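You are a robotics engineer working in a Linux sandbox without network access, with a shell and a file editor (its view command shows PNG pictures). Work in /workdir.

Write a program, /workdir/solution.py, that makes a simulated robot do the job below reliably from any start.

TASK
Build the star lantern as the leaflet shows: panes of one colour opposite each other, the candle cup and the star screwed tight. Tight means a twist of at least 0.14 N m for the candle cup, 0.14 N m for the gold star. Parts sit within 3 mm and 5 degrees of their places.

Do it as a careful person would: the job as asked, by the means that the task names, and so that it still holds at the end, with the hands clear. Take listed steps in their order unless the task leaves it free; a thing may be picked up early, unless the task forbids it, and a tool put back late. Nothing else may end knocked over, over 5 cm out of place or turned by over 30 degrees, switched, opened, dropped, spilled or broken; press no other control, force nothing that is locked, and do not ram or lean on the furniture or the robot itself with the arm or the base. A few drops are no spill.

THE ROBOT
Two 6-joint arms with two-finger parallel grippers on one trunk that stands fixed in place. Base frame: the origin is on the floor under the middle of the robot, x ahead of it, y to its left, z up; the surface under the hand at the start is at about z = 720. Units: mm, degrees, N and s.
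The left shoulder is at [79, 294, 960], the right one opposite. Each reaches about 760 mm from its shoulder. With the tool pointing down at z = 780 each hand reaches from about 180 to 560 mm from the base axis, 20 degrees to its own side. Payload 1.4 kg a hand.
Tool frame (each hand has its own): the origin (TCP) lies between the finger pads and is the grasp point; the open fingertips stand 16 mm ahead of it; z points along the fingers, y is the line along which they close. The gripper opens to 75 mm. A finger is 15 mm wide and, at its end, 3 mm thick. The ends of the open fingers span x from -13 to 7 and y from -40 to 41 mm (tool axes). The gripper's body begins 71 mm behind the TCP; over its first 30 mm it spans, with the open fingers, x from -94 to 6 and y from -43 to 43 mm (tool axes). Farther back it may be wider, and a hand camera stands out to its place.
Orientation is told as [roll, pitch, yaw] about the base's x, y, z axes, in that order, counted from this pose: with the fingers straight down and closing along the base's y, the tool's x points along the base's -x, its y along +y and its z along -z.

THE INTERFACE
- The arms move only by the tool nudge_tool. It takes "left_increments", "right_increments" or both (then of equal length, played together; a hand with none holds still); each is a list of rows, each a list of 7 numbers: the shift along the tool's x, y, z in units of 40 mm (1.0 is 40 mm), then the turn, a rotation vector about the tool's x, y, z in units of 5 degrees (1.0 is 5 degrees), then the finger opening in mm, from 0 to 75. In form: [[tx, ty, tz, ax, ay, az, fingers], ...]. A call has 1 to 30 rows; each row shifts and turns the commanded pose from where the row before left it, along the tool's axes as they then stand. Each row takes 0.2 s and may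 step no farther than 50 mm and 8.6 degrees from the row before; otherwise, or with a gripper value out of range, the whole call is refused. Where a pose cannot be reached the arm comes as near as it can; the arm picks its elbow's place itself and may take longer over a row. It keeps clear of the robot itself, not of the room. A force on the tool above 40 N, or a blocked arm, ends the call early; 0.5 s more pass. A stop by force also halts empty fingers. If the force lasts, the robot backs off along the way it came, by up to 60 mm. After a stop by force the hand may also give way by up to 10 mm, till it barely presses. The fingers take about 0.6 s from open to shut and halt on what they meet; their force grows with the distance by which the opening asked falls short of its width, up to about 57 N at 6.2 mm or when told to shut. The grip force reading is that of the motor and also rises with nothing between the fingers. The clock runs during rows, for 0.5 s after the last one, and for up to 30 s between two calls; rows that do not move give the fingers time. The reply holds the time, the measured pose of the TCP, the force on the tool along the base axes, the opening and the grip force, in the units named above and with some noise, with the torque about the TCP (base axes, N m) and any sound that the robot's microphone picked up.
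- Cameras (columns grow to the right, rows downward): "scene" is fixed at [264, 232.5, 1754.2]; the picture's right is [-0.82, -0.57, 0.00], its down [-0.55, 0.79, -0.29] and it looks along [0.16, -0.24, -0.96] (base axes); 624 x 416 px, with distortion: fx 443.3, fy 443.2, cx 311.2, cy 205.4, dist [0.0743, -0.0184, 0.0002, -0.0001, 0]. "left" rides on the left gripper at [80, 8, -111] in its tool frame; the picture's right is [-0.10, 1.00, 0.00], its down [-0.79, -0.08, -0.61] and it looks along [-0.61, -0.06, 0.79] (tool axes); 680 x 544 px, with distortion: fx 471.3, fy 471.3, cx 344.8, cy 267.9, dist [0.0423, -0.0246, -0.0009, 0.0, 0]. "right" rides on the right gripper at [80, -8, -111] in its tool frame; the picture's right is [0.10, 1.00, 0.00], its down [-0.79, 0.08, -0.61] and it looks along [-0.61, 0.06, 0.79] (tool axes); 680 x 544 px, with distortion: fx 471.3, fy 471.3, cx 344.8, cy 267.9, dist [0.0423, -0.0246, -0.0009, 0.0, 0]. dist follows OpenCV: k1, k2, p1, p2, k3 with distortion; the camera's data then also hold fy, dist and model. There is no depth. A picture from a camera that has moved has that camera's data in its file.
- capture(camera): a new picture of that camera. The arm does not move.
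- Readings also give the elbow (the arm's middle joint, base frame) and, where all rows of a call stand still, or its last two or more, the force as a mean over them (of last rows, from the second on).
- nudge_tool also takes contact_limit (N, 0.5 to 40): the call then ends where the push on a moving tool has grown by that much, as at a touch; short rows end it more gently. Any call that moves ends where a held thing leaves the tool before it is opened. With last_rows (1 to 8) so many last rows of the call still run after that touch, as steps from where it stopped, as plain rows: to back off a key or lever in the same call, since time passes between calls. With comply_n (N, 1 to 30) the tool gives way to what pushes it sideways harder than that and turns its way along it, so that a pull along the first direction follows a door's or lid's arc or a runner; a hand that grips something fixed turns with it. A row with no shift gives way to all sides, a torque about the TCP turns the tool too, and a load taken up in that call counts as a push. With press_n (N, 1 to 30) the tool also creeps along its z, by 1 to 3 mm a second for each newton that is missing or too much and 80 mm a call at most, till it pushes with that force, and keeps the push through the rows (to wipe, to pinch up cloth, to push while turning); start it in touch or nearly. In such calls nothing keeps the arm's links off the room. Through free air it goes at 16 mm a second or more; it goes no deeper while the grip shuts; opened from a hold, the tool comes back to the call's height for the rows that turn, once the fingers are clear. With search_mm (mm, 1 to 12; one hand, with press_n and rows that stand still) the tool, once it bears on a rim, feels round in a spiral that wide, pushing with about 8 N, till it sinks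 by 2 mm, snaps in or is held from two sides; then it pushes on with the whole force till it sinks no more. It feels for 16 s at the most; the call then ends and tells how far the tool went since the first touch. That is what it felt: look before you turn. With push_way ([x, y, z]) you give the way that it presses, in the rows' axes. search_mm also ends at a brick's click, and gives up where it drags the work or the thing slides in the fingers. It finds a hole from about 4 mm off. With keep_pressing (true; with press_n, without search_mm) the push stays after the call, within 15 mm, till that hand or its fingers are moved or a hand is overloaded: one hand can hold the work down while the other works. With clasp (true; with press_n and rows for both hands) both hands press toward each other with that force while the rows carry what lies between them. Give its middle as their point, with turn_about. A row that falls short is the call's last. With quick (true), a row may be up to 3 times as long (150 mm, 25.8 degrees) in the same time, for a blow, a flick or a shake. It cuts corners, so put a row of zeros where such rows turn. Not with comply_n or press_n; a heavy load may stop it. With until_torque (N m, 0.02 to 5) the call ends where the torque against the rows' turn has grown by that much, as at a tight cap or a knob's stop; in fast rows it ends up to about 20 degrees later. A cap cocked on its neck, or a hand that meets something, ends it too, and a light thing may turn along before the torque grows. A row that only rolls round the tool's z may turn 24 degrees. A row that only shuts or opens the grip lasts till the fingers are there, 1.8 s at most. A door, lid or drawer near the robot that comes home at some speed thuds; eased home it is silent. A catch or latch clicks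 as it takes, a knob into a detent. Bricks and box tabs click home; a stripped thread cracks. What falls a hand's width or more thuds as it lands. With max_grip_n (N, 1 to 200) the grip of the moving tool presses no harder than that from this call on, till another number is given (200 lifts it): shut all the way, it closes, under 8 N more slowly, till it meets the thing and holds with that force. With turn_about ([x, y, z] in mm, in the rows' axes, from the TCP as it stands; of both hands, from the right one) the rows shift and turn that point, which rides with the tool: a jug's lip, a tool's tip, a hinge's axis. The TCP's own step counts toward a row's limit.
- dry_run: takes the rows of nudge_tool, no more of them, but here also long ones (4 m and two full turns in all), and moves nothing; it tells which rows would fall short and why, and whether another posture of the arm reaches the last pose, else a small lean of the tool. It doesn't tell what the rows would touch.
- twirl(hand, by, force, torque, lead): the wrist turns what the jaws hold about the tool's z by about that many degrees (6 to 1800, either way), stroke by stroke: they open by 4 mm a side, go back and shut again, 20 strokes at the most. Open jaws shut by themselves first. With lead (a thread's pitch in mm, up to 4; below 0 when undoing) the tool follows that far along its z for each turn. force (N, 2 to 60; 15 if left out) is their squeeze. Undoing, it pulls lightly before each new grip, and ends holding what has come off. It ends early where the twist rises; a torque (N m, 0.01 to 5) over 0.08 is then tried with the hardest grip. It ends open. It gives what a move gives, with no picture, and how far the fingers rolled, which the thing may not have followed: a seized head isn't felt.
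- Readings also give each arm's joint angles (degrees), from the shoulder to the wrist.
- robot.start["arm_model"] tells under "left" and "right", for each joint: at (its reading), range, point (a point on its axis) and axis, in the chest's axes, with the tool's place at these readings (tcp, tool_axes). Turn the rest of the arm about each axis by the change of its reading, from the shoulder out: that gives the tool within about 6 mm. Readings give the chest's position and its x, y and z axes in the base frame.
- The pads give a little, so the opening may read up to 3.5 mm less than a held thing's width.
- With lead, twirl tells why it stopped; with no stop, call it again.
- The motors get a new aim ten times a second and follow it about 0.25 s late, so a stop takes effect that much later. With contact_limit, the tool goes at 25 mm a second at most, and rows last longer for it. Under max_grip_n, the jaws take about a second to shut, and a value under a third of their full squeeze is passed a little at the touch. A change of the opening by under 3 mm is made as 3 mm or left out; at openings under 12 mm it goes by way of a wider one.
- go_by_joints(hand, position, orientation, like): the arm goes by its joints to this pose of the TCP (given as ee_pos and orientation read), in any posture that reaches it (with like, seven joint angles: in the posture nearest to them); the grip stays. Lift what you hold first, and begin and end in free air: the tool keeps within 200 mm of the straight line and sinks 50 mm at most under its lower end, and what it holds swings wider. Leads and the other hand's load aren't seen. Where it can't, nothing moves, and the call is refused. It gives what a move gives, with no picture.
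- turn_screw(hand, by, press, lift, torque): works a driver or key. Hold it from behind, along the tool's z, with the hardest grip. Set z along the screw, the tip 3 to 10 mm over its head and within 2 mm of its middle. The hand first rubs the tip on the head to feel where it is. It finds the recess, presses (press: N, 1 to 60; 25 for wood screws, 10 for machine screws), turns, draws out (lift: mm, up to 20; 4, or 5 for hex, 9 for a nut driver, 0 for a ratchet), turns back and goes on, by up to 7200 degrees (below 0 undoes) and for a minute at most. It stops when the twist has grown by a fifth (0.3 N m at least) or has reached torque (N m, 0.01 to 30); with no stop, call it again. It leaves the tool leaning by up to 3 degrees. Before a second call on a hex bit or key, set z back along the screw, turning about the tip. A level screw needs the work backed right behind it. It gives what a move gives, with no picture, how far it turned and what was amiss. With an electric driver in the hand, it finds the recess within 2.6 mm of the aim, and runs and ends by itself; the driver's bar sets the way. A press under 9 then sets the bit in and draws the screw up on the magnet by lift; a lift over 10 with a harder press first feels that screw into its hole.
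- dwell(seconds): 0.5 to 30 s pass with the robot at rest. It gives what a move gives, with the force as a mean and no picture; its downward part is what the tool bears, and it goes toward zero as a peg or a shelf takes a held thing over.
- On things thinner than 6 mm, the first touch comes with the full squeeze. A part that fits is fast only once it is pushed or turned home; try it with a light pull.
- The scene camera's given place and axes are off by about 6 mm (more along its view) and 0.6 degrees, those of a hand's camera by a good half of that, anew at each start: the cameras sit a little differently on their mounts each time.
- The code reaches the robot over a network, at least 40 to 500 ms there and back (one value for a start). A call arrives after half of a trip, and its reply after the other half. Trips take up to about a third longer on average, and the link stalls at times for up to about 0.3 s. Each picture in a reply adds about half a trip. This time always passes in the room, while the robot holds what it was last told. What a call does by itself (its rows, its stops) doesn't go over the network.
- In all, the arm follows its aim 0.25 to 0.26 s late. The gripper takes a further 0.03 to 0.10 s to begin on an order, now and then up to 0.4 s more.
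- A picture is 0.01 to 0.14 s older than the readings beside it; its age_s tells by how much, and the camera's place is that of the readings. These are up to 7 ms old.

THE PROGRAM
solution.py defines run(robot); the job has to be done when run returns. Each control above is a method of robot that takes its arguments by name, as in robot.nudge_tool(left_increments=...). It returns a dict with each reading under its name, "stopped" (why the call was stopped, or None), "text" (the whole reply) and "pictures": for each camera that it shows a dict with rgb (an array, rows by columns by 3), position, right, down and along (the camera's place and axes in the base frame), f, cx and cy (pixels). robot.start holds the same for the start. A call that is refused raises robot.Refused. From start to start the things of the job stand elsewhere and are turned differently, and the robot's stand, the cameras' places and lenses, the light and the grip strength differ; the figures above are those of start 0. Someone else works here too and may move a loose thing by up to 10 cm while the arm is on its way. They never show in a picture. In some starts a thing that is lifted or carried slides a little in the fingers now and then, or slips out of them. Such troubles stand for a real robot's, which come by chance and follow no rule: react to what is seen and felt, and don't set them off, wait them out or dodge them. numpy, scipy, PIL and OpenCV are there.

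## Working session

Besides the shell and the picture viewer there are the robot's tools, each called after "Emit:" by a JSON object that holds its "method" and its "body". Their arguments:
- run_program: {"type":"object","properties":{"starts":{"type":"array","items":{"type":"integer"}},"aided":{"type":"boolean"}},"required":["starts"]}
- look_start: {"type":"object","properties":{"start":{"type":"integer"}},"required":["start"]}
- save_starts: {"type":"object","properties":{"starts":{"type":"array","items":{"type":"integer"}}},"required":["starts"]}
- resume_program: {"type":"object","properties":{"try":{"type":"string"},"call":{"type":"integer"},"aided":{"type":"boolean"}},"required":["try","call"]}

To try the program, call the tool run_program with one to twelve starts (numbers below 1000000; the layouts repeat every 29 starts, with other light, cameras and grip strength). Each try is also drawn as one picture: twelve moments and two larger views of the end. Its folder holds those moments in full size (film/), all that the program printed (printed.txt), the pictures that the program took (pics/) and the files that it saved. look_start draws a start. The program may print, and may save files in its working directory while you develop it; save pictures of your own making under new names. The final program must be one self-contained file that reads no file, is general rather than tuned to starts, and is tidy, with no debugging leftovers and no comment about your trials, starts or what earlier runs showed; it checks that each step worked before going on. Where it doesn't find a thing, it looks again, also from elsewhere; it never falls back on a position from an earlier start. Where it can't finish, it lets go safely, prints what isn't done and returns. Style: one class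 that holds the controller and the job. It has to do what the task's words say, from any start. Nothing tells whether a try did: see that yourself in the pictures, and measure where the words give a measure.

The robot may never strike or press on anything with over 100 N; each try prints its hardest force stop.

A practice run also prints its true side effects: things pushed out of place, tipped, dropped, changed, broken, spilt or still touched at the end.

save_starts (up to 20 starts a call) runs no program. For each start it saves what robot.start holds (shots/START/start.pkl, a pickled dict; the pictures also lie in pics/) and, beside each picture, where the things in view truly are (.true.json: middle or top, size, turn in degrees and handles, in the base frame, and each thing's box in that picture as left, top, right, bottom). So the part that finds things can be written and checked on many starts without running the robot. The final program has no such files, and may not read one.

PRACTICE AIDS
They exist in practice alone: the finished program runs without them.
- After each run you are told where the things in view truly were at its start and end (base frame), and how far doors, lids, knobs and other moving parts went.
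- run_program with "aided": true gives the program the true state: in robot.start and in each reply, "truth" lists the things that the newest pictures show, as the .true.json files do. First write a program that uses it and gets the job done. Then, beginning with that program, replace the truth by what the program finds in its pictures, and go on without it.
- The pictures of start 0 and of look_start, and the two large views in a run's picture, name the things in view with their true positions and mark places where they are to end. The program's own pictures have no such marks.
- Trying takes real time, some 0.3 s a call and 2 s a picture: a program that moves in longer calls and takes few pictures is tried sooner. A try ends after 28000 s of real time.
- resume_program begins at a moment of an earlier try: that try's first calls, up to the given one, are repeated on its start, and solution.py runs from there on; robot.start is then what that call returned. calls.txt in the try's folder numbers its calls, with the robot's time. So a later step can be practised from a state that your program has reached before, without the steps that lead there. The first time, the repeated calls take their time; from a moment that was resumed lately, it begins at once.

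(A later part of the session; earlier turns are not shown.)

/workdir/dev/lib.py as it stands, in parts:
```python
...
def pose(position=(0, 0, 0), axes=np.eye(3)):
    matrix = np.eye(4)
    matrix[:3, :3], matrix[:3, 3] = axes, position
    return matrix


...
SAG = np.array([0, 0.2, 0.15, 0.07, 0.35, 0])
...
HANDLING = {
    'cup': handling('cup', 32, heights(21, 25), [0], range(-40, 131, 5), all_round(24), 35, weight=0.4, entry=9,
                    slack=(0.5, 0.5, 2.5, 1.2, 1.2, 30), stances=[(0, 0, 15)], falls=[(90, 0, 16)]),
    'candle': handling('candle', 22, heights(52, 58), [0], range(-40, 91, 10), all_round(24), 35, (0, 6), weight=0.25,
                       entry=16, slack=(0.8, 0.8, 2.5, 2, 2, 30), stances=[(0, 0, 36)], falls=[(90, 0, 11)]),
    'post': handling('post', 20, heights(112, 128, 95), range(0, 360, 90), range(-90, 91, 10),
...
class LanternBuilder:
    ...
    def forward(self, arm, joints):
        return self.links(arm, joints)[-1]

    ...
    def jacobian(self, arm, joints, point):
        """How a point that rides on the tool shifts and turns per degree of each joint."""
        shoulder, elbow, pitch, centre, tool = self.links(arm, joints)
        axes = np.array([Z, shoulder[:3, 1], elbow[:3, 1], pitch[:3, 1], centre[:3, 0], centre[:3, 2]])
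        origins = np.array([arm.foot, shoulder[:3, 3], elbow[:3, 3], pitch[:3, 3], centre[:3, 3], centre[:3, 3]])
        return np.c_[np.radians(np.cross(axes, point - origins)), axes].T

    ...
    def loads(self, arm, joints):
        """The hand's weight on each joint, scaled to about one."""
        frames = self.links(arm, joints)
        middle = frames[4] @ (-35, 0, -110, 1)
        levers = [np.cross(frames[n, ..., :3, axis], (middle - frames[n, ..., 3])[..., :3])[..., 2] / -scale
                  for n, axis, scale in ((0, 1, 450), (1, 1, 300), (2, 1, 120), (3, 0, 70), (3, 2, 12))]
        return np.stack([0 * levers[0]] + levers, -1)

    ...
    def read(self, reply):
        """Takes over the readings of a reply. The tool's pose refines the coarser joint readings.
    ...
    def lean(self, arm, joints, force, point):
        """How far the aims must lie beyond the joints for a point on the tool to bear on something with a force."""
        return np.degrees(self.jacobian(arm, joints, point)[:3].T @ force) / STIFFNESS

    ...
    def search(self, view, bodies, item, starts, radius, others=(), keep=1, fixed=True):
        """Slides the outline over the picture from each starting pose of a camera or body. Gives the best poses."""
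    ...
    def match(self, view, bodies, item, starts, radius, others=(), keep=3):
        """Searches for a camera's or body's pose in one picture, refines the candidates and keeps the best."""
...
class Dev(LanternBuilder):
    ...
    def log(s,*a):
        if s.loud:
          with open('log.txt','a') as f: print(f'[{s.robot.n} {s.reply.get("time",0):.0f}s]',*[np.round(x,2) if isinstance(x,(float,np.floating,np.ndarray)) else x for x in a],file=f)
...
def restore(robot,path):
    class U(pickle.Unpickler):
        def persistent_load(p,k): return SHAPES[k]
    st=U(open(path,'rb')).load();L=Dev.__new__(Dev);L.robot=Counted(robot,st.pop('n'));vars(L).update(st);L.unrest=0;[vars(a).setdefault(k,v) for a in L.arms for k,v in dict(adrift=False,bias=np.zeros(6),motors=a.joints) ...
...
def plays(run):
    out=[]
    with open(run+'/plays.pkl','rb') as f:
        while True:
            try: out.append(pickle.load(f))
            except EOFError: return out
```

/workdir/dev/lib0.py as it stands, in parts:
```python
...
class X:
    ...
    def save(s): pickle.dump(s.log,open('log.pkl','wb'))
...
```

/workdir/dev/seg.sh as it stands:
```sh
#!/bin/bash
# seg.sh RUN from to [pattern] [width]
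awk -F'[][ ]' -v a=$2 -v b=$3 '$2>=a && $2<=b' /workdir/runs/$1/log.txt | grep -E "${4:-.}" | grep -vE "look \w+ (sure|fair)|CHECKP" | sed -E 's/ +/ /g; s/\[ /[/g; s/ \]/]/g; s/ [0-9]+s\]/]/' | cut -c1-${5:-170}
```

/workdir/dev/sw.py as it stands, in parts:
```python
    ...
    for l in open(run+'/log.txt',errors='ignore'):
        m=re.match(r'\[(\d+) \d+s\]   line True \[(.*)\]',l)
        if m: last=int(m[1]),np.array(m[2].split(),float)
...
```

```bash
cd /workdir; awk -F'[][ ]' '($2>=880 && $2<=904)||($2>=930 && $2<=940)' runs/032_start57/log.txt | grep -v trim| sed -E 's/ +/ /g' | cut -c1-190; python dev/sv.py 032_start57 897,898,902,903 150 680 2
```

```text
[880 1971s] look left sure 0.64 736 chg [ 1.34 -0.89 0.22 0.01 -0.15 -0.02] cpu 0.5
[881 1971s] look right UNSURE 0.0 0 chg [0. 0. 0. 0. 0. 0.] cpu 0.2
[881 1971s] measure pane 0.82 263 chg [-0.35 -1.79 2.11 -0.48 0.04 -0.19] vague 2.31 true [-1.8 1.6 0.7] t8 y89.0
[881 1971s] obs [-101.69 -2.1 29.51 -0.39 16.4 -0.56] base [ 0. -0.38 -0.13] [-0.26 -0.19 -0.04] [-0.3 -0.17 0.24]
[884 1977s] line False [-1.43 -2.83 29.42 -0.45 0.4 -0.5 ]
[885 1977s] look left sure 0.73 731 chg [0.17 0.21 0.65 0.01 0.12 0.09] cpu 0.5
[886 1977s] look right UNSURE 0.0 0 chg [0. 0. 0. 0. 0. 0.] cpu 0.1
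[886 1977s] measure pane 0.81 262 chg [-0.34 1.48 -0.19 0.27 0.13 0.12] vague 1.44 true [-1. 1.4 0.5] t10 y90.0
[886 1977s] obs [ 2.53 1.42 18.03 0.4 -2.13 0.17] base [-0.07 0.08 -0.06] [-0.32 -0.17 0.12] [-0.3 -0.11 0.19]
[886 1977s] line True [ 2.54 0.96 18.03 0.4 -2.13 0.18]
[889 1985s] look left sure 0.63 512 chg [ 2.8 2.42 1.65 0.04 -0.35 0.19] cpu 0.4
[890 1985s] look right UNSURE 0.0 0 chg [0. 0. 0. 0. 0. 0.] cpu 0.2
[890 1985s] measure pane 0.76 286 chg [-0.4 1.36 1.07 -0.47 -0.17 -0.01] vague 1.24 true [-0.8 -0.5 -1.1] t10 y90.0
[890 1985s] obs [ 2.57 2.36 19.64 -0.07 -2.39 0.18] base [-0.09 0.05 -0.06] [-0.14 -0.12 -0.1 ] [-0.15 -0.09 -0.27]
[896 1994s] line False [ 2.45 2.81 19.61 -0.07 -2.39 0.06]
[897 1994s] look left sure 0.66 512 chg [-0.02 0.07 0.49 -0.05 0.01 -0. ] cpu 0.3
[898 1994s] look right UNSURE 0.0 0 chg [0. 0. 0. 0. 0. 0.] cpu 0.1
[898 1994s] measure pane 0.77 286 chg [-0.35 1.08 1.16 -0.46 -0.14 0.01] vague 1.23 true [-0.6 -0.3 -0.3] t10 y90.0
[898 1994s] obs [ 3.06 -0.34 19.79 -0.01 -2.23 -0.34] base [-0.18 -0.03 -0.04] [-0.14 -0.12 0.02] [-0.17 -0.14 -0.19]
[898 1994s] line True [ 3.2 -0.26 19.8 -0.01 -2.22 -0.45]
[901 2005s] off SWUNG3 False [ 9.88 7.06 -0.25 1.41 -1.12 0.08] F [-4.3 0.6 2.1] aim-q [ 0. 2.22 0.96 1.59 -1.64 0.01] w 2.0
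[902 2005s] look left fair 0.51 432 chg [-0.13 -0.08 0.28 -0.05 -0. -0.06] cpu 0.4
[903 2005s] look right UNSURE 0.0 0 chg [0. 0. 0. 0. 0. 0.] cpu 0.1
[903 2005s] measure pane 0.77 269 chg [ 0.8 0.36 1.09 -0. -0.12 -0.28] vague 1.99 true [-1. -0.4 -0.5] t10 y90.0
[903 2005s] obs [10.59 7.42 0.83 1.42 -1.26 -0.2 ] base [-0.37 0.3 0.03] [-0.22 -0.16 -0.02] [ 0. -0.03 -0. ]
[933 2049s] line False [ 2.27 1.67 20.23 -0.06 -2.03 -0.34]
[934 2049s] look left sure 0.65 503 chg [-0.07 0.03 0.18 -0.03 0. 0.01] cpu 0.3
[935 2049s] look right UNSURE 0.0 0 chg [0. 0. 0. 0. 0. 0.] cpu 0.2
[935 2049s] measure pane 0.78 287 chg [-0.38 0.77 0.87 -0.15 -0.02 0.02] vague 1.2 true [-0.4 -0.7 -1. ] t10 y89.0
[935 2049s] obs [ 2.99 0.22 20.53 -0.13 -2.22 -0.39] base [-0.32 0.75 -0.06] [-0.08 -0.07 -0.11] [-0.11 0. -0.27]
[935 2049s] line True [ 2.96 0.31 20.53 -0.13 -2.22 -0.49]
[938 2060s] off SWUNG3 False [ 9.46 7.81 -0.34 1.37 -0.96 0.03] F [-3.9 0.2 2. ] aim-q [ 0.03 2.15 1.01 1.58 -1.74 0.06] w 2.0
[939 2060s] look left sure 0.55 423 chg [-0.13 -0.09 0.1 -0.03 0. -0.05] cpu 0.4
[940 2060s] look right UNSURE 0.0 0 chg [0. 0. 0. 0. 0. 0.] cpu 0.1
[940 2060s] measure pane 0.78 270 chg [ 1.14 0.63 1.11 0.12 -0.25 -0.24] vague 2.33 true [-1.1 -0.9 -0.4] t9 y90.0
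[940 2060s] obs [10.5 8.44 0.73 1.51 -1.23 -0.2 ] base [-0.47 0.72 0.09] [-0.25 -0.11 -0.06] [ 0.12 -0.02 -0.05]
```

View /workdir/tmp/m.png

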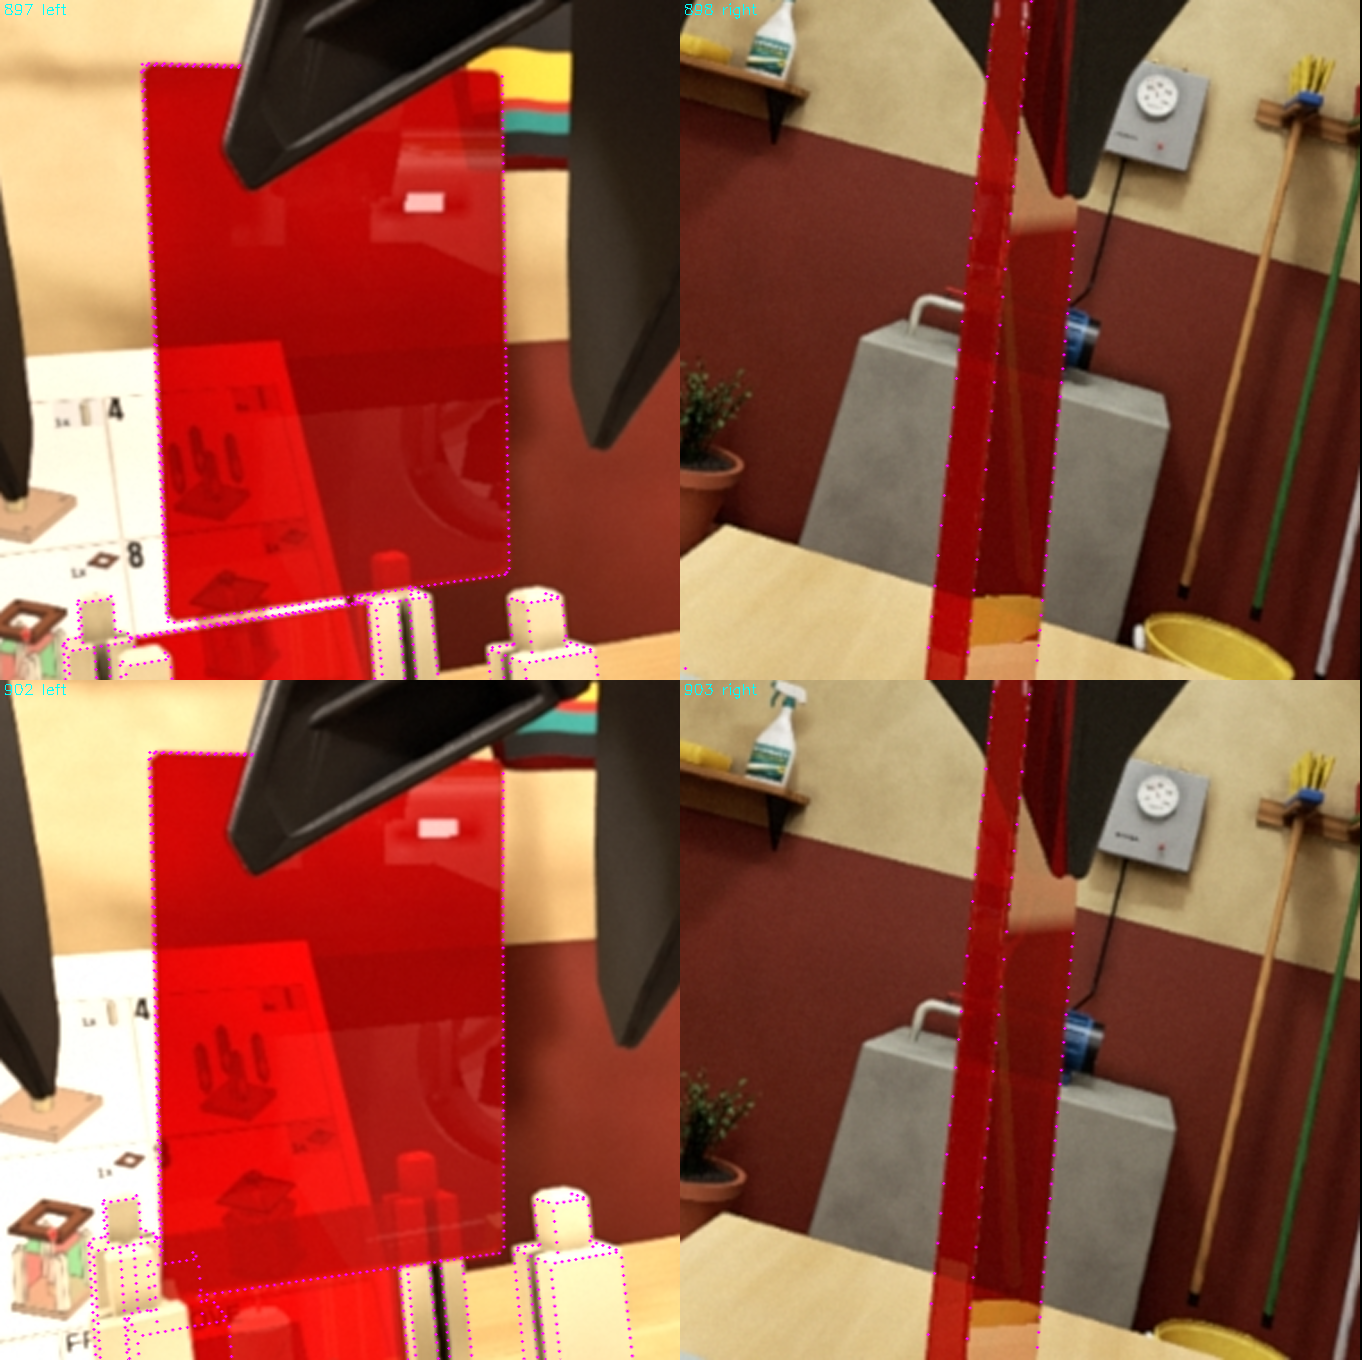

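```bash
cd /workdir; dev/seg.sh 032_start57 520 804 "STEP|PLAN|REPORT|SEAT|TOOK|find|SHORT|STOP" 150; dev/seg.sh 032_start57 556 604 "measure|trim|grasp" 170; python dev/sv.py 032_start57 -880,-2124 0 680 2
```

```text
[526] SEAT post 0.75 [0.09 -0.04 0.32 -0.3 -0.17 0.68]
[531] STEP 7 the near left post cpu 101 MB 169
[531] PLAN post right 3.21 grip [-0. -8. 128.] tilt 90 via cpu 1
[543] TOOK post 19.1 52.2
[559] PLAN post right 2.75 grip [6.93 -0. 116.] tilt 60 berth h0 lean0 cpu 0
[574] REPORT Setback: the grip on the post has missed
[579] find post right False 0 true None
[582] find post left False 0 true None
[587] find post scene True 0.42 true [88.8 303. 9.] t90 y15.0
[590] find post right False 0 true None
[594] find post left False 0 true None
[595] find post scene True 0.39 true [87.1 -438.9 9.] t90 y15.0
[599] PLAN post left 4.02 grip [6.93 -0. 132.] tilt 60 berth h0 lean0 cpu 0
[602] REPORT Setback: the post is not where it was
[606] PLAN post left 4.49 grip [-0. -6.93 99.] tilt 60 berth h0 lean0 cpu 0
[619] REPORT Setback: the grip on the post has missed
[623] find post left False 0 true None
[627] find post right False 0 true None
[634] find post scene True 0.4 true [88.7 323.6 9.] t90 y15.0
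[637] find post right False 0 true None
[641] find post left False 0 true None
[642] find post scene False 0 true None
[645] find post right False 0 true None
[648] find post right True 0.39 true [-83. 109.7 72.3] t0 y-91.0
[652] find post right False 0 true None
[655] find post left False 0 true None
[659] find post left False 0 true None
[662] find post right False 0 true None
[665] find post left False 0 true None
[668] find post right True 0.57 true [86.3 199.1 8.7] t90 y15.0
[671] find post right False 0 true None
[674] find post left False 0 true None
[677] find post left False 0 true None
[681] find post right False 0 true None
[681] REPORT Setback: the post is not to be found
[687] find post scene True 0.4 true [88.8 301.1 9.] t90 y15.0
[690] find post right False 0 true None
[694] find post left False 0 true None
[695] find post scene True 0.39 true [87. -435.9 9.] t90 y15.0
[699] find post left False 0 true None
[703] find post right False 0 true None
[706] find post right False 0 true None
[709] find post right False 0 true None
[713] find post left False 0 true None
[716] find post right False 0 true None
[719] find post left False 0 true None
[722] find post right True 0.43 true [-0.1 -0.9 0.4] t90 y15.0
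[725] PLAN post right 2.44 grip [-0. -7.88 96.39] tilt 80 via cpu 6
[738] TOOK post 19.1 52.1
[750] PLAN post right 2.36 grip [7.52 -0. 114.74] tilt 70 berth h0 lean0 cpu 0
[767] TOOK post 19.5 52.1
[798] SEAT post 0.72 [-0.66 0.94 0.04 -0.03 -0.01 0.92]
[804] STEP 8 the far red pane cpu 264 MB 363
[804] PLAN pane right 3.9 grip [0. 0. 112.] tilt 60 berth h128 lean24 cpu 0
[559] measure post 0.91 139 chg [-4.04 1.8 0.17 0.14 0.05 -0.1] vague 0.53 true [-0.6 -0.3 -0.4] t90 y-5.0
[564] measure post 0.86 242 chg [1.03 1.85 0.27 -0.28 -0.2 -0.79] vague 0.47 true [-0.6 -2.2 -1.] t90 y-5.0
[569] trim True 2 [0.45 0.59 -2.1 -0.06 -0.18 -0.18] -> [-0.46 -0.45 -0.49 0.68 -0.06 -0.01]
[579] measure post 0.0 210 chg [-0.15 0.1 0. 0. -0. 0.02] vague 6.67 true [-50.5 -75.3 -1.] t90 y15.0
[579] measure post 0.0 210 chg [-0.28 0.2 0. -0. 0. 0.08] vague 12.67 true [-50.4 -75.4 -1.] t90 y15.0
[582] measure post 0.03 126 chg [0.13 -0.94 0.02 -0. -0. 0.49] vague 2.52 true [-51.4 -74.2 -1.] t90 y15.0
[582] measure post 0.03 126 chg [-0.07 -1. 0.03 -0. -0.03 1.13] vague 6.59 true [-52.1 -74.2 -1.] t90 y15.0
[590] measure post 0.04 200 chg [2.99 0.3 -0.03 -0.01 0.01 1.99] vague 1.1 true [88.5 302.8 9.] t90 y15.0
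[590] measure post 0.05 200 chg [3.33 0.39 -0.2 -0.09 0.09 2.47] vague 4.55 true [88.8 302.8 9.3] t90 y15.0
[594] measure post 0.21 109 chg [-2.34 0.42 -0.02 -0.02 -0.02 -0.49] vague 1.76 true [90.5 302.6 9.] t90 y15.0
[594] measure post 0.22 109 chg [-2.57 0.58 -0.03 -0.03 -0.15 -0.6] vague 6.94 true [90.5 302.5 9.1] t90 y15.0
[599] measure post 0.65 306 chg [-0.08 -0.16 -0. -0.01 0.61 0.44] vague 1.95 true [87.7 -438.8 9.] t90 y15.0
[602] measure post 0.28 101 chg [3.12 0. -0.01 -0. 0. -0.63] vague 2.93 true [85.5 -438.8 9.] t90 y15.0
[602] measure post 0.28 101 chg [3.31 0. -0.01 0. 0.01 -0.7] vague 18.36 true [85.4 -438.8 9.] t90 y15.0Traceback (most recent call last):
  File "/workdir/dev/sv.py", line 8, in <module>
    shot,name,pts,focus=pickle.load(open(f'{run}/v/{abs(n):04d}.pkl','rb'));im=cv2.imread(files[shot]);h,w=im.shape[:2]
                                    ~~~~^^^^^^^^^^^^^^^^^^^^^^^^^^^^^^^^^^
FileNotFoundError: [Errno 2] No such file or directory: '/workdir/runs/032_start57/v/2124.pkl'
```

```bash
cd /workdir; cat > dev/fs.py <<'E'
# fs.py RUN : pose of the held part relative to the mouth after each call of each swing
import sys,glob,re;sys.path.insert(0,'/workdir/dev')
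from lib import *
np.set_printoptions(precision=1,suppress=True,linewidth=200,floatmode='fixed')
kind=sys.argv[2]
for run in sorted(glob.glob('/workdir/runs/'+sys.argv[1])):
    P={p['n']:p for p in plays(run)};lines=open(run+'/log.txt').read().split('\n');last=None;step=None
    for i,l in enumerate(lines):
        m=re.match(r'\[(\d+) ',l)
        if not m: continue
        n=int(m[1])
        if ' STEP ' in l: step=l.split()[3]
        if 'PLAN' in l: plan=l
        if 'line True' in l: last=(n,np.array(re.search(r'True \[(.*)\]',l)[1].split(),float))
        if 'SWUNG' in l and kind in plan:
            n0,d=last;L=restore(Record(start=None,Refused=KeyError),f'{run}/ck/{n0-1:04d}.pkl');arm=[a for a in L.arms if a.held][0]
            foot=arm.held.pose[:3,3];out=[]
            for k in range(n0,n):
                if k in P: out.append(str((d+L.jacobian(arm,(arm.joints+P[k]['q1'])/2,foot)@(P[k]['q1']-P[n0]['q0']))[:3]))
            sw=L.jacobian(arm,arm.joints,foot)[:3,1];mo=d[:2]-sw[:2]/sw[2]*d[2]
            tr=[re.search(r'true (\[.*?\])',x) for x in lines[i-4:i] if 'measure' in x]
            nxt=[x for x in lines[i+1:i+8] if ' obs ' in x or 'LETGO' in x or 'SEAT' in x][:1]
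            print(run[-2:],step,n0,re.search(r'(h\d+ lean\d+)',plan)[1] if 'berth' in plan else '','at mouth',mo,'yaw',d[5],'err',tr[-1][1] if tr and tr[-1] else None,*out,re.sub(r' +',' ',re.sub(r'.*(obs|LETGO|SEAT) \[(\s*\S+\s+\S+\s+\S+).*',r'\1 \2',nxt[0])) if nxt else '')
E
python dev/fs.py '032_start39' pane | cut -c1-200; python dev/fs.py '032_start[2-5][0-6]' pane | grep -v lean0| cut -c1-200
```

```text
39 8 799 h128 lean32 at mouth [ 0.4 -0.4] yaw 0.31 err [ 0.3 -0.5 -1. ] [ 1.0 -0.3 -2.2] [ 4.1  0.2 -2.3] [ 6.5  0.9 -1.7] obs 7.46 0.73 -0.96
39 8 858 h128 lean32 at mouth [0.1 0.6] yaw 0.05 err [-0.3 -1.4 -1.4] [ 0.7  0.7 -2.4] [ 3.5  1.2 -2.5] [ 7.2  2.2 -2.3] obs 8.03 1.73 -1.13
39 8 896 h128 lean32 at mouth [ 0.4 -0.8] yaw 0.02 err [-0.8 -1.2 -1.2] [ 1.0 -0.6 -2.5] [ 3.5 -0.1 -2.9] obs 3.71 -0.24 -1.61
39 8 936 h128 lean32 at mouth [0.8 0.4] yaw -0.18 err [ 0.  -1.8 -1. ] [ 0.8  0.4 -2.4] [ 3.8  1.0 -3.1] obs 3.97 0.86 -1.7
39 8 992 h128 lean32 at mouth [0.1 1.2] yaw -0.17 err [-0.5 -1.6 -0.1] [0.5 1.3 0.8] [ 6.4  2.6 -1.3] [ 7.9  3.0 -1.1] obs 7.88 3.16 0.21
39 8 1030 h128 lean32 at mouth [ 0.4 -0.1] yaw -0.17 err [ 0.  -2.5 -0.7] [ 1.3  0.0 -2.7] [ 4.8  0.6 -2.1] [ 7.1  1.0 -2.0] obs 7.63 1.1 -0.93
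39 8 1070 h128 lean32 at mouth [0.2 0.4] yaw 0.07 err [-0.4 -2.3 -0.7] [ 0.5  0.7 -2.9] [ 4.3  1.3 -2.6] [ 7.9  1.9 -2.5] obs 8.73 1.75 -0.97
39 8 1104 h128 lean32 at mouth [0.6 0.0] yaw 0.2 err [-0.8 -2.8 -1.1] [ 1.2  0.5 -2.4] [ 5.3  1.6 -2.5] [ 6.7  1.8 -2.7] obs 7.41 1. -1.14
39 8 1148 h128 lean32 at mouth [0.2 0.2] yaw -0.15 err [-0.1 -1.9 -1.1] [2.4 0.9 0.7] [ 5.4  1.8 -1.7] [ 6.9  2.7 -1.8] obs 7.93 2.15 -0.21
39 8 1199 h128 lean32 at mouth [0.6 0.1] yaw -0.23 err [-0.7 -2.6 -0.6] [ 2.3  0.5 -2.5] [ 6.4  1.1 -2.2] [ 7.5  1.3 -2.3] obs 8.01 1.16 -0.77
39 8 1237 h128 lean32 at mouth [0.0 0.4] yaw 0.06 err [-0.9 -2.2 -1.2] [2.1 0.8 1.4] [ 4.5  1.5 -0.9] [ 6.7  2.4 -1.4] obs 7.49 2.14 -0.1
39 8 1292 h128 lean32 at mouth [ 0.7 -0.3] yaw -0.2 err [-0.6 -3.4 -1. ] [ 1.1 -0.1 -2.5] [ 5.4  0.5 -2.3] [ 7.4  0.9 -1.9] obs 8.07 0.9 -0.92
39 8 1338 h128 lean32 at mouth [ 0.1 -0.4] yaw 0.02 err [-0.9 -3.6 -0.3] [ 0.5 -0.4 -0.4] [ 3.9  0.2 -2.4] [ 6.2  0.5 -2.6] obs 6.89 0.7 -1.18
39 8 1394 h128 lean32 at mouth [ 0.3 -0.1] yaw 0.21 err [-0.7 -3.5 -0.7] [ 1.2  0.0 -2.4] [ 5.0  0.6 -3.1] obs 5.15 0.76 -1.84
39 8 1430 h128 lean32 at mouth [0.3 0.4] yaw 0.16 err [-0.9 -3.3 -0.3] [ 2.1  0.7 -3.0] obs 2.32 0.72 -1.64
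39 9 1499 h128 lean16 at mouth [-0.3  0.1] yaw -0.2 err [-1.5 -2.3 -0.7] [2.3 0.7 0.9] [7.9 3.1 1.2] [10.0  4.4  1.5] obs 10.4 5.52 2.38
39 9 1535 h128 lean16 at mouth [-0.1  0.1] yaw -0.07 err [ 1.7 -3.1 -1. ] [3.0 0.6 1.0] [7.0 1.5 0.6] [10.1  2.9  0.4] obs 11.28 2.55 1.07
39 9 1575 h128 lean16 at mouth [0.5 0.3] yaw -0.31 err [-1.  -2.2 -0.4] [ 2.3  0.6 -0.7] [ 6.7  1.6 -0.6] [ 2.1  5.3 -7.7] obs 2.41 5.45 -8.27
30 8 602 h128 lean20 at mouth [ 0.4 -0.9] yaw 0.15 err [-0.2  0.2 -0.8] [ 0.3 -1.0 -0.8] [ 0.7 -0.5 -6.5] obs 0.34 -0.45 -4.45
31 8 683 h128 lean8 at mouth [ 0.1 -0.3] yaw -0.17 err [-1.  -0.3 -0.6] [-0.1 -0.2  0.1] [-2.6 -0.3 -4.5] obs -3.52 -0.38 -1.96
32 8 586 h128 lean8 at mouth [-0.2 -0.3] yaw -0.04 err [ 0.1 -0.1 -0.8] [-0.8 -0.4 -6.1] obs -0.67 -0.7 -4.67
33 8 654 h128 lean20 at mouth [ 0.5 -1.2] yaw 0.16 err [-1.3 -0.  -0.8] [-0.5 -1.3 -6.2] obs -0.65 -0.42 -4.27
40 8 646 h128 lean20 at mouth [0.3 0.2] yaw 0.04 err [-1.2  0.   0.1] [-0.5  0.3 -6.6] obs -0.82 0.19 -4.55
50 8 753 h128 lean24 at mouth [-0.1 -0.3] yaw -0.11 err [-0.6  1.2 -0.6] [-0.2 -0.2  0.3] [2.8 0.8 0.1] [6.2 1.9 0.1] obs 6.53 2.86 1.53
50 8 799 h128 lean24 at mouth [0.7 0.6] yaw 0.21 err [-0.4  0.2 -0.6] [ 0.3  0.5 -4.9] obs -0.11 0.52 -3.79
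50 9 869 h128 lean8 at mouth [ 0.5 -1.0] yaw 0.1 err [-1.2  2.5  0.2] [ 0.3 -1.0 -4.8] obs -0.05 -0.27 -4.28
55 8 652 h128 lean24 at mouth [0.5 0.2] yaw -0.41 err [-1.1  0.7 -0.3] [ 0.6  0.6 -5.5] obs 0.39 0.46 -3.74
55 9 741 h128 lean8 at mouth [-0.1 -0.0] yaw -0.16 err [-1.3  0.5 -0.3] [ 0.4  0.0 -0.8] [ 2.5  4.8 -1.5] [ 7.1  8.5 -1.5] obs 7.86 8.99 -0.21
55 9 779 h128 lean8 at mouth [ 0.1 -0.8] yaw 0.4 err [-0.6 -0.3  0.1] [ 0.4 -0.8 -4.8] obs 0.74 -1.86 -5.81
```

```bash
cd /workdir; python dev/fs.py '032_start[2-5][0-6]' pane | grep lean0| awk '!($1==29&&$3>900)&&!($1==31&&$3>820)' | sed 's/at mouth //; s/ lean0//' | cut -c1-200; echo; python dev/fs.py '032_start*' post | sed 's/at mouth //; s/h0 lean0//' | awk '{print}' | cut -c1-150 | awk '{n=gsub(/\[/,"[");if(n>3)print;else c++}END{print c,"first time"}'
```

```text
30 9 670 h8 [0.0 0.3] yaw 0.23 err [-0.7  2.   0.5] [-0.2  0.2 -3.3] [ -1.2   0.1 -13.0] LETGO -1.19 0.36 -119.62
30 10 743 h8 [-1.1 -0.2] yaw 0.31 err [-1.5  0.6 -0.1] [-1.4 -0.5 -5.5] [ -2.1  -0.5 -13.4] LETGO 1.42 -0.62 -119.03
30 11 803 h0 [-0.5  0.3] yaw 0.25 err [-0.3  0.4  0.2] [ 0.1  0.5 -1.7] [ 1.2  0.9 -1.7] [ 3.9  0.9 -1.5] obs 5.04 -1.72 -0.47
30 11 827 h0 [-1.0  0.0] yaw 0.29 err [ 0.2 -0.6 -0.1] [ -2.0  -0.9 -10.4] LETGO -0.93 -1.67 -129.5
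31 9 740 h0 [ 0.1 -0.0] yaw -0.15 err [-0.8 -1.1 -0.5] [-1.1 -0.6 -9.2] LETGO -2.64 -2.96 -130.33
31 10 798 h0 [-1.3  0.4] yaw -0.12 err [-0.7 -0.7 -0.4] [-1.6  0.2 -4.5] [ -3.6  -0.4 -15.9] LETGO -3.38 -1.84 -131.4
32 9 656 h0 [-0.0 -0.4] yaw -0.05 err [-0.8 -0.4 -0.6] [ -1.6  -0.9 -10.6] LETGO -1.85 -1.66 -129.86
32 10 725 h8 [ 0.2 -0.1] yaw -0.1 err [-1.1  0.1 -0.3] [-0.8 -0.9 -9.0] LETGO 0.72 -0.94 -118.9
32 11 789 h0 [-0.6  0.2] yaw 0.22 err [ 0.  -0.5 -0.7] [ 1.6  2.1 -2.6] [ 5.7  5.6 -2.2] [ 7.6  6.4 -2.2] obs 7.85 5.51 -0.38
33 9 715 h8 [-0.2  0.1] yaw -0.15 err [-1.6  2.7 -0.2] [ 0.1  0.2 -4.9] [  0.6   0.3 -12.0] LETGO -1.18 0.25 -118.47
33 10 780 h0 [-0.5 -0.0] yaw 0.25 err [-0.8 -0.5 -0.7] [-0.9 -0.3 -4.7] [ -2.0  -0.9 -13.1] LETGO -1.83 -0.28 -130.67
33 11 837 h0 [-1.8  0.3] yaw 0.17 err [-0.8 -0.7 -0.4] [-2.2  0.1 -3.6] [ -3.0  -0.1 -12.7] LETGO -3.04 -1.68 -130.82
40 9 726 h8 [ 1.0 -0.2] yaw 0.43 err [-1.4 -1.2  0.1] [ 1.8  0.1 -1.0] [  0.3  -0.2 -16.0] LETGO -0.95 1.02 -118.69
40 10 772 h0 [-0.4 -0.3] yaw 0.15 err [-0.1 -1.1 -0.9] [-1.1 -0.7 -5.4] [ -2.2  -1.3 -15.5] LETGO -0.54 -0.5 -131.28
40 11 830 h0 [-1.2 -0.5] yaw 0.27 err [-0.4 -0.7 -0.2] [-2.2 -0.8 -7.6] LETGO -3.91 -1.48 -122.8
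50 10 935 h8 [-0.5  0.7] yaw 0.14 err [ 0.6 -0.5 -0.2] [-1.3  0.1 -5.3] [ -2.1   0.1 -15.6] LETGO -1.25 -2.55 -115.97
50 11 996 h0 [-1.8  0.1] yaw 0.2 err [ 0.7 -0.5 -0.3] [-2.3 -0.3 -5.3] [ -3.1  -0.7 -13.5] LETGO 0.45 -2.62 -120.05
55 10 831 h0 [-1.3  0.4] yaw 0.17 err [ 0.2 -0.6 -0. ] [-1.7  0.4 -3.7] [ -2.7   0.1 -12.5] LETGO -0.74 0.28 -130.07
55 11 879 h0 [-1.5  0.2] yaw -0.29 err [ 0.6 -1.3 -0.7] [ -2.9  -0.1 -12.1] LETGO -1.31 -0.78 -129.83

29 4 355  [-0.2  0.7] yaw -0.06 err [-0.4 -0.2 -0.4] [-0.6  1.1 -2.3] [ -0.3   1.0 -10.3] LETGO -1.35 0.61 -16.71
29 5 410  [-0.5 -0.4] yaw -1.17 err [-0.  -0.5  0.1] [-1.2 -0.1 -2.2] [-0.9  0.0 -9.6] LETGO -1.6 -0.39 -15.97
29 6 452  [0.3 0.0] yaw -0.4 err [-1.5 -0.6  0.6] [ 0.1  0.1 -3.0] [  0.8   0.4 -10.4] LETGO 0.42 1.48 -17.02
29 7 507  [-0.3  0.1] yaw -0.57 err [-0.3 -0.9 -0.5] [-0.4  0.2 -1.1] [  0.3   0.3 -13.8] LETGO -0.14 0.46 -14.14
30 4 358  [ 0.4 -0.3] yaw -0.17 err [-0.1 -0.6 -0.5] [-0.1 -0.0 -3.6] [ -0.6  -0.2 -10.8] LETGO -0.99 0.03 -16.54
30 5 442  [-0.3 -0.1] yaw -0.07 err [-0.1 -1.3  0.1] [-0.4 -0.2 -2.7] [-1.4 -0.4 -9.7] LETGO -1.01 -0.47 -17.46
30 6 485  [-0.2 -0.7] yaw 0.45 err [-0.4 -0.3  1.1] [-0.5 -0.5 -2.7] [-1.1 -0.7 -9.9] LETGO -1.27 1.48 -17.1
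30 7 532  [-0.5 -0.3] yaw -0.76 err [ 0.1 -0.8  0.3] [-0.8 -0.3 -4.1] [ -1.4  -0.2 -11.6] LETGO -1.3 0.44 -14.93
31 4 346  [-0.4  0.3] yaw 0.17 err [-0.6  0.1 -0.4] [-0.5  0.3 -4.0] [ -0.7   0.4 -10.0] LETGO -2.03 -0.83 -16.34
31 5 394  [0.0 0.4] yaw 0.48 err [-0.9 -1.3  0.5] [-0.8  0.8 -3.1] [ -0.9   0.9 -13.5] LETGO -1.16 0.37 -16.59
31 6 503  [0.6 0.0] yaw -0.34 err [-0.6 -3.4  1.3] [-0.0  0.0 -1.8] [ 0.3 -2.0 -2.2] [ 0.0 -3.8 -2.4] obs 1.25 -6.07 -1.12
31 6 532  [ 0.7 -0.2] yaw -0.09 err [-0.9 -2.1  0.6] [ 1.1 -0.5 -5.1] [  1.1  -0.3 -10.3] LETGO 1.52 1.32 -15.79
32 4 357  [-0.1  0.4] yaw -0.14 err [-0.1  0.9 -0.2] [-0.5  0.7 -2.6] [ -0.8   0.5 -11.2] LETGO -1.71 -0.41 -17.05
32 5 399  [ 0.0 -0.8] yaw 0.06 err [ 0.9 -0.4 -0.5] [-0.8 -0.5 -2.6] [ -2.4   0.2 -12.1] LETGO -2.03 0.22 -15.96
32 6 449  [ 1.1 -0.6] yaw -0.74 err [-1.6  0.2  0.3] [ 1.0 -0.5 -2.5] [  0.6  -0.4 -11.0] LETGO 0.59 -0.11 -15.81
32 7 496  [1.0 0.2] yaw 0.4 err [-0.4 -0.7 -0.4] [-0.5  0.7 -5.5] [ -0.8   0.6 -12.4] LETGO -1.03 0.46 -14.99
33 4 413  [ 0.8 -0.1] yaw -0.34 err [-0.4 -0.3 -0.4] [-0.2 -0.8 -4.2] [-0.4 -0.8 -9.0] LETGO -1.29 -1.17 -16.76
33 5 482  [-0.0  0.2] yaw 0.27 err [-0.2 -0.3 -0.2] [-0.3 -0.0 -4.2] [ -0.8  -0.3 -10.9] LETGO -2.88 0.35 -17.2
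33 6 531  [0.3 0.1] yaw -0.83 err [-0.2 -0.5 -1.1] [-0.8 -0.3 -4.3] [-0.9 -0.5 -9.7] LETGO -1.48 -0.71 -15.76
33 7 597  [ 0.0 -0.4] yaw -0.32 err [-0.6  0.2 -0.7] [ 0.1 -0.6 -1.4] [ 0.9 -1.3 -2.6] [ -1.3  -2.0 -10.6] LETGO -1.51 -2.56 -17.02
39 4 447  [ 0.4 -0.4] yaw 0.46 err [-0.1 -1.  -0.4] [-0.1 -0.4 -1.8] [ 1.5 -0.4 -2.5] [ 1.9 -0.3 -2.7] obs 1.84 0.63 -2.01
39 4 479  [-0.2 -0.4] yaw -0.14 err [ 0.3 -1.2 -0.1] [-0.8 -0.6 -1.6] [-0.2  0.0 -2.8] [ -2.2  -0.8 -13.1] LETGO -2.83 -0.73 -17.04
39 5 563  [ 0.1 -0.4] yaw -0.16 err [-0.   0.   0.7] [-0.5 -0.7 -3.4] [ -0.7  -0.4 -10.7] LETGO -2.17 -0.05 -17.55
39 6 621  [ 0.5 -0.4] yaw 0.05 err [ 0.4 -0.6 -0.9] [ 0.6 -0.4 -1.2] [ 1.7 -0.0 -1.3] [-0.4 -0.1 -9.4] LETGO -1.93 0.33 -15.82
39 7 672  [ 0.4 -0.1] yaw 0.68 err [-0.1 -0.4 -0.4] [-0.6  0.4 -2.7] [ -0.9   1.4 -10.5] LETGO -0.33 0.75 -14.16
39 7 716  [-0.3  0.5] yaw 0.28 err [-0.4 -2.2 -1.4] [-0.4  0.7 -0.6] [ 0.3  1.6 -9.0] LETGO -0.26 1.47 -15.35
40 4 386  [ 0.8 -0.3] yaw -0.71 err [-0.1 -0.3 -0.4] [-0.0 -0.6 -3.4] [ -0.9  -1.1 -11.1] LETGO -1.86 -0.25 -18.34
40 5 464  [ 0.3 -0.3] yaw -0.11 err [-0.6  0.1 -0.1] [-0.5 -0.6 -3.2] [ -0.7  -0.4 -10.7] LETGO -0.85 -1.3 -18.64
40 6 502  [ 0.4 -0.4] yaw 0.05 err [ 0.2 -0.9 -0.8] [-0.3 -0.5 -1.9] [ 0.3 -0.6 -2.9] [-0.1  0.4 -9.3] LETGO -1.98 1.18 -17.72
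40 7 580  [ 0.2 -0.4] yaw -0.38 err [ 0.2 -1.5  0.3] [ 0.3 -0.2 -2.3] [ 1.9 -0.1 -3.2] [-0.6 -1.0 -8.9] LETGO -2.95 -0.83 -18.62
50 4 409  [0.6 0.1] yaw 0.32 err [ 0.6 -0.5 -0.4] [-0.3 -0.3 -3.8] [-0.4 -0.5 -9.2] LETGO -1.61 -0.27 -14.98
50 5 482  [-0.0  0.5] yaw 0.02 err [ 0.6 -0.  -0. ] [-0.4  0.1 -2.6] [-0.6  0.1 -8.4] LETGO -2.05 -1.93 -16.35
50 6 529  [-0.1 -0.5] yaw -0.39 err [-1.1 -1.5 -0.1] [ 0.0 -0.7 -1.5] [ 0.3 -2.9 -1.7] [ 1.7 -4.8 -1.7] obs 1.99 -5.13 -0.23
50 6 549  [-0.7 -0.2] yaw -0.14 err [ 0.6 -0.2 -0.5] [-0.5 -0.4 -2.2] [ -0.9   0.6 -11.8] LETGO -0.35 2.72 -15.88
54 4 448  [ 0.2 -0.2] yaw -0.05 err [-1.1 -0.5  0.1] [-0.2  0.1 -2.1] [ 0.4  0.5 -7.0] LETGO -1.83 -0.08 -16.97
54 5 517  [0.3 0.2] yaw -0.24 err [ 0.1 -0.7 -0.6] [-0.7  0.6 -5.3] [ -0.9   0.7 -10.3] LETGO -1.97 -0.38 -17.21
54 6 572  [-0.2 -0.4] yaw -0.26 err [ 0.7 -1.9  0. ] [-0.4 -0.5 -1.3] [ 0.7 -0.5 -1.8] [ 2.3 -0.6 -2.5] obs 1.47 -1.15 -0.97
54 6 599  [-0.2  0.3] yaw -0.4 err [ 0.4 -0.9  0.2] [-0.8 -0.0 -2.5] [-1.0  0.3 -6.6] LETGO -1.8 0.01 -16.74
54 7 643  [ 0.0 -0.2] yaw 0.92 err [-0.8 -0.2 -0.4] [-0.7 -0.2 -3.6] [-0.7 -0.2 -9.7] LETGO 0. 0.33 -13.9
54 7 685  [-0.6 -0.1] yaw 0.44 err [ 4.9 -0.7  0.2] [-0.5 -0.1  0.0] [-0.2 -0.2 -0.6] [ 1.6  0.3 -0.6] obs 1.56 -0.62 0.14
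54 7 714  [0.4 0.5] yaw -0.08 err [ 5.6 -0.8 -0.4] [ 0.2  0.6 -0.5] [ 2.8 -0.8 -0.9] [ 7.0 -2.5 -0.9] obs 8.02 -2.69 0.26
55 4 362  [ 0.1 -0.3] yaw 0.51 err [ 0.6 -0.7 -0.2] [ 0.0 -0.2 -2.1] [-0.9 -0.2 -8.7] LETGO -1.5 0.25 -16.39
55 5 442  [-0.7  0.9] yaw 0.38 err [-0.5 -0.3  0.4] [-0.9  0.6 -2.4] [-0.6 -0.1 -9.2] LETGO -1.5 0.7 -16.87
55 6 481  [ 0.1 -0.4] yaw 0.8 err [ 0.6 -1.5 -0.7] [-0.5 -0.4 -5.2] [ -0.5  -0.1 -10.3] LETGO -1.45 0.97 -15.47
55 7 564  [0.5 0.1] yaw -0.5 err [-0.8 -2.9 -1. ] [ 1.9  0.1 -0.8] [ 0.6 -0.1 -6.6] LETGO -1.26 0.62 -15.53
57 4 377  [0.0 0.2] yaw 0.18 err [-0.2 -1.1 -0.3] [-0.5  0.0 -2.1] [-0.8  0.1 -7.2] LETGO -1.95 0.19 -16.26
57 5 447  [ 0.3 -0.0] yaw 0.65 err [-0.2 -1.2 -0.6] [ 0.0 -0.2 -1.5] [ 0.6 -0.1 -2.6] [ 1.5 -0.2 -2.9] obs 0.57 0.53 -2.01
57 5 465  [0.3 0.1] yaw 0.09 err [-0.6 -1.6 -0.4] [-0.5 -0.5 -2.4] [ 0.4 -0.3 -2.9] [ -0.9  -0.7 -10.6] LETGO -2.53 -0.28 -17.13
57 6 516  [-0.0  0.1] yaw -0.15 err [ 1.  -1.8 -1. ] [-0.8 -0.1 -4.4] [-1.0 -0.8 -9.0] LETGO -1.88 -0.81 -15.59
57 7 787  [0.9 0.2] yaw -0.27 err [-0.1 -1.6  0.7] [ 0.0 -0.3 -3.0] [-0.9 -0.8 -9.2] LETGO -2.45 -0.4 -17.33
2 first time
```

```bash
cd /workdir; cat > tmp/lag.py <<'E'
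import sys,glob,re;sys.path.insert(0,'/workdir/dev')
from lib import *
np.set_printoptions(precision=2,suppress=True,linewidth=200,floatmode='fixed',sign=' ')
rows=[]
for run in sorted(glob.glob('/workdir/runs/032*')):
    L=restore(Record(start=None,Refused=KeyError),f'{run}/ck/step0.pkl');A={a.name:a for a in L.arms}
    for p in plays(run):
        a=p['aims']
        if p['tag'] or not p['ok'] or len(a)<6 or np.abs(a[-2]-a[-3]).max()>1e-9: continue
        arm=A[p['arm']];ff=a[-2]-a[-1];way=np.sign(ff)
        arm.held=None
        load=L.loads(arm,p['q1'])
        # aim minus reached posture, less the model's resting offset
        lag=a[-2]-p['q1']+SAG*load
        if p['held']:
            lag=lag-L.lean(arm,p['q1'],HANDLING[p['held']].weight*Z,L.forward(arm,p['q1'])[:3,3]-30*Z)
        last=a[-4]-a[max(-len(a),-8)]
        rows.append((int(run[-2:]),p['arm']=='right',p['n'],len(a),{None:0,'pane':1}.get(p['held'],2),*way,*lag,*load,*ff,*last,*p['q1'],np.abs(p['q1']-p['q0']).max()))
np.save('/workdir/tmp/lag.npy',np.array(rows,float));print(len(rows))
E
python tmp/lag.py; cat > tmp/lag2.py <<'E'
import numpy as np
np.set_printoptions(precision=2,suppress=True,linewidth=200,floatmode='fixed',sign=' ')
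R=np.load('/workdir/tmp/lag.npy');run,right,n,ln,held=R[:,:5].T;way,lag,load,ff,last,q=[R[:,5+6*i:11+6*i] for i in range(6)]
for j in range(6):
  for w in (1,-1):
    m=(way[:,j]==w)&(last[:,j]*w>0.8)&(np.abs(lag[:,j])<5)
    A=np.c_[np.ones(m.sum()),np.abs(load[m,j]),load[m,j]] if j in (4,5) else np.c_[np.ones(m.sum()),load[m,j]]
    c=np.linalg.lstsq(A,lag[m,j],rcond=None)[0];res=lag[m,j]-A@c
    g=(run*2+right)[m];per=np.array([res[g==k].mean() for k in np.unique(g)]);within=np.concatenate([res[g==k]-res[g==k].mean() for k in np.unique(g)])
    print('J',j+1,w,m.sum(),'coef',c,'load',np.percentile(load[m,j],(5,50,95)),'lag-ff mean %.2f sd %.2f'%((lag-ff)[m,j].mean(),(lag-ff)[m,j].std()),'fit sd %.2f between %.2f within %.2f'%(res.std(),per.std(),within.std()))
E
python tmp/lag2.py
```

```text
3141
J 1 1 646 coef [ 0.49  0.00] load [ 0.00  0.00  0.00] lag-ff mean -0.00 sd 0.09 fit sd 0.10 between 0.06 within 0.09
J 1 -1 785 coef [-0.49  0.00] load [ 0.00  0.00  0.00] lag-ff mean -0.00 sd 0.08 fit sd 0.10 between 0.07 within 0.08
J 2 1 1311 coef [ 0.18  1.57] load [ 0.69  1.08  1.27] lag-ff mean 0.04 sd 0.26 fit sd 0.26 between 0.07 within 0.25
J 2 -1 1020 coef [ 0.14 -1.96] load [ 0.53  0.85  1.23] lag-ff mean -0.06 sd 0.24 fit sd 0.23 between 0.07 within 0.22
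J 3 1 1120 coef [ 0.46  0.63] load [ 0.75  0.99  1.14] lag-ff mean -0.03 sd 0.30 fit sd 0.29 between 0.08 within 0.28
J 3 -1 1272 coef [-0.51 -0.66] load [ 0.76  1.00  1.14] lag-ff mean -0.05 sd 0.45 fit sd 0.48 between 0.20 within 0.43
J 4 1 1121 coef [ 0.95  0.38] load [-0.06  0.44  0.94] lag-ff mean 0.11 sd 0.33 fit sd 0.34 between 0.12 within 0.31
J 4 -1 1158 coef [-0.88 -0.39] load [-0.05  0.65  0.96] lag-ff mean -0.03 sd 0.35 fit sd 0.36 between 0.11 within 0.33
J 5 1 818 coef [ 0.96  0.48 -0.02] load [-0.42 -0.14  0.14] lag-ff mean 0.04 sd 0.17 fit sd 0.17 between 0.11 within 0.15
J 5 -1 662 coef [-0.93 -0.70  0.04] load [-0.43  0.06  0.44] lag-ff mean -0.03 sd 0.16 fit sd 0.17 between 0.09 within 0.15
J 6 1 839 coef [ 0.97  0.54  0.65] load [-0.06 -0.00  0.04] lag-ff mean 0.05 sd 0.17 fit sd 0.18 between 0.09 within 0.16
J 6 -1 728 coef [-0.96 -0.15 -0.21] load [-0.26  0.00  0.05] lag-ff mean -0.02 sd 0.18 fit sd 0.19 between 0.11 within 0.17
```

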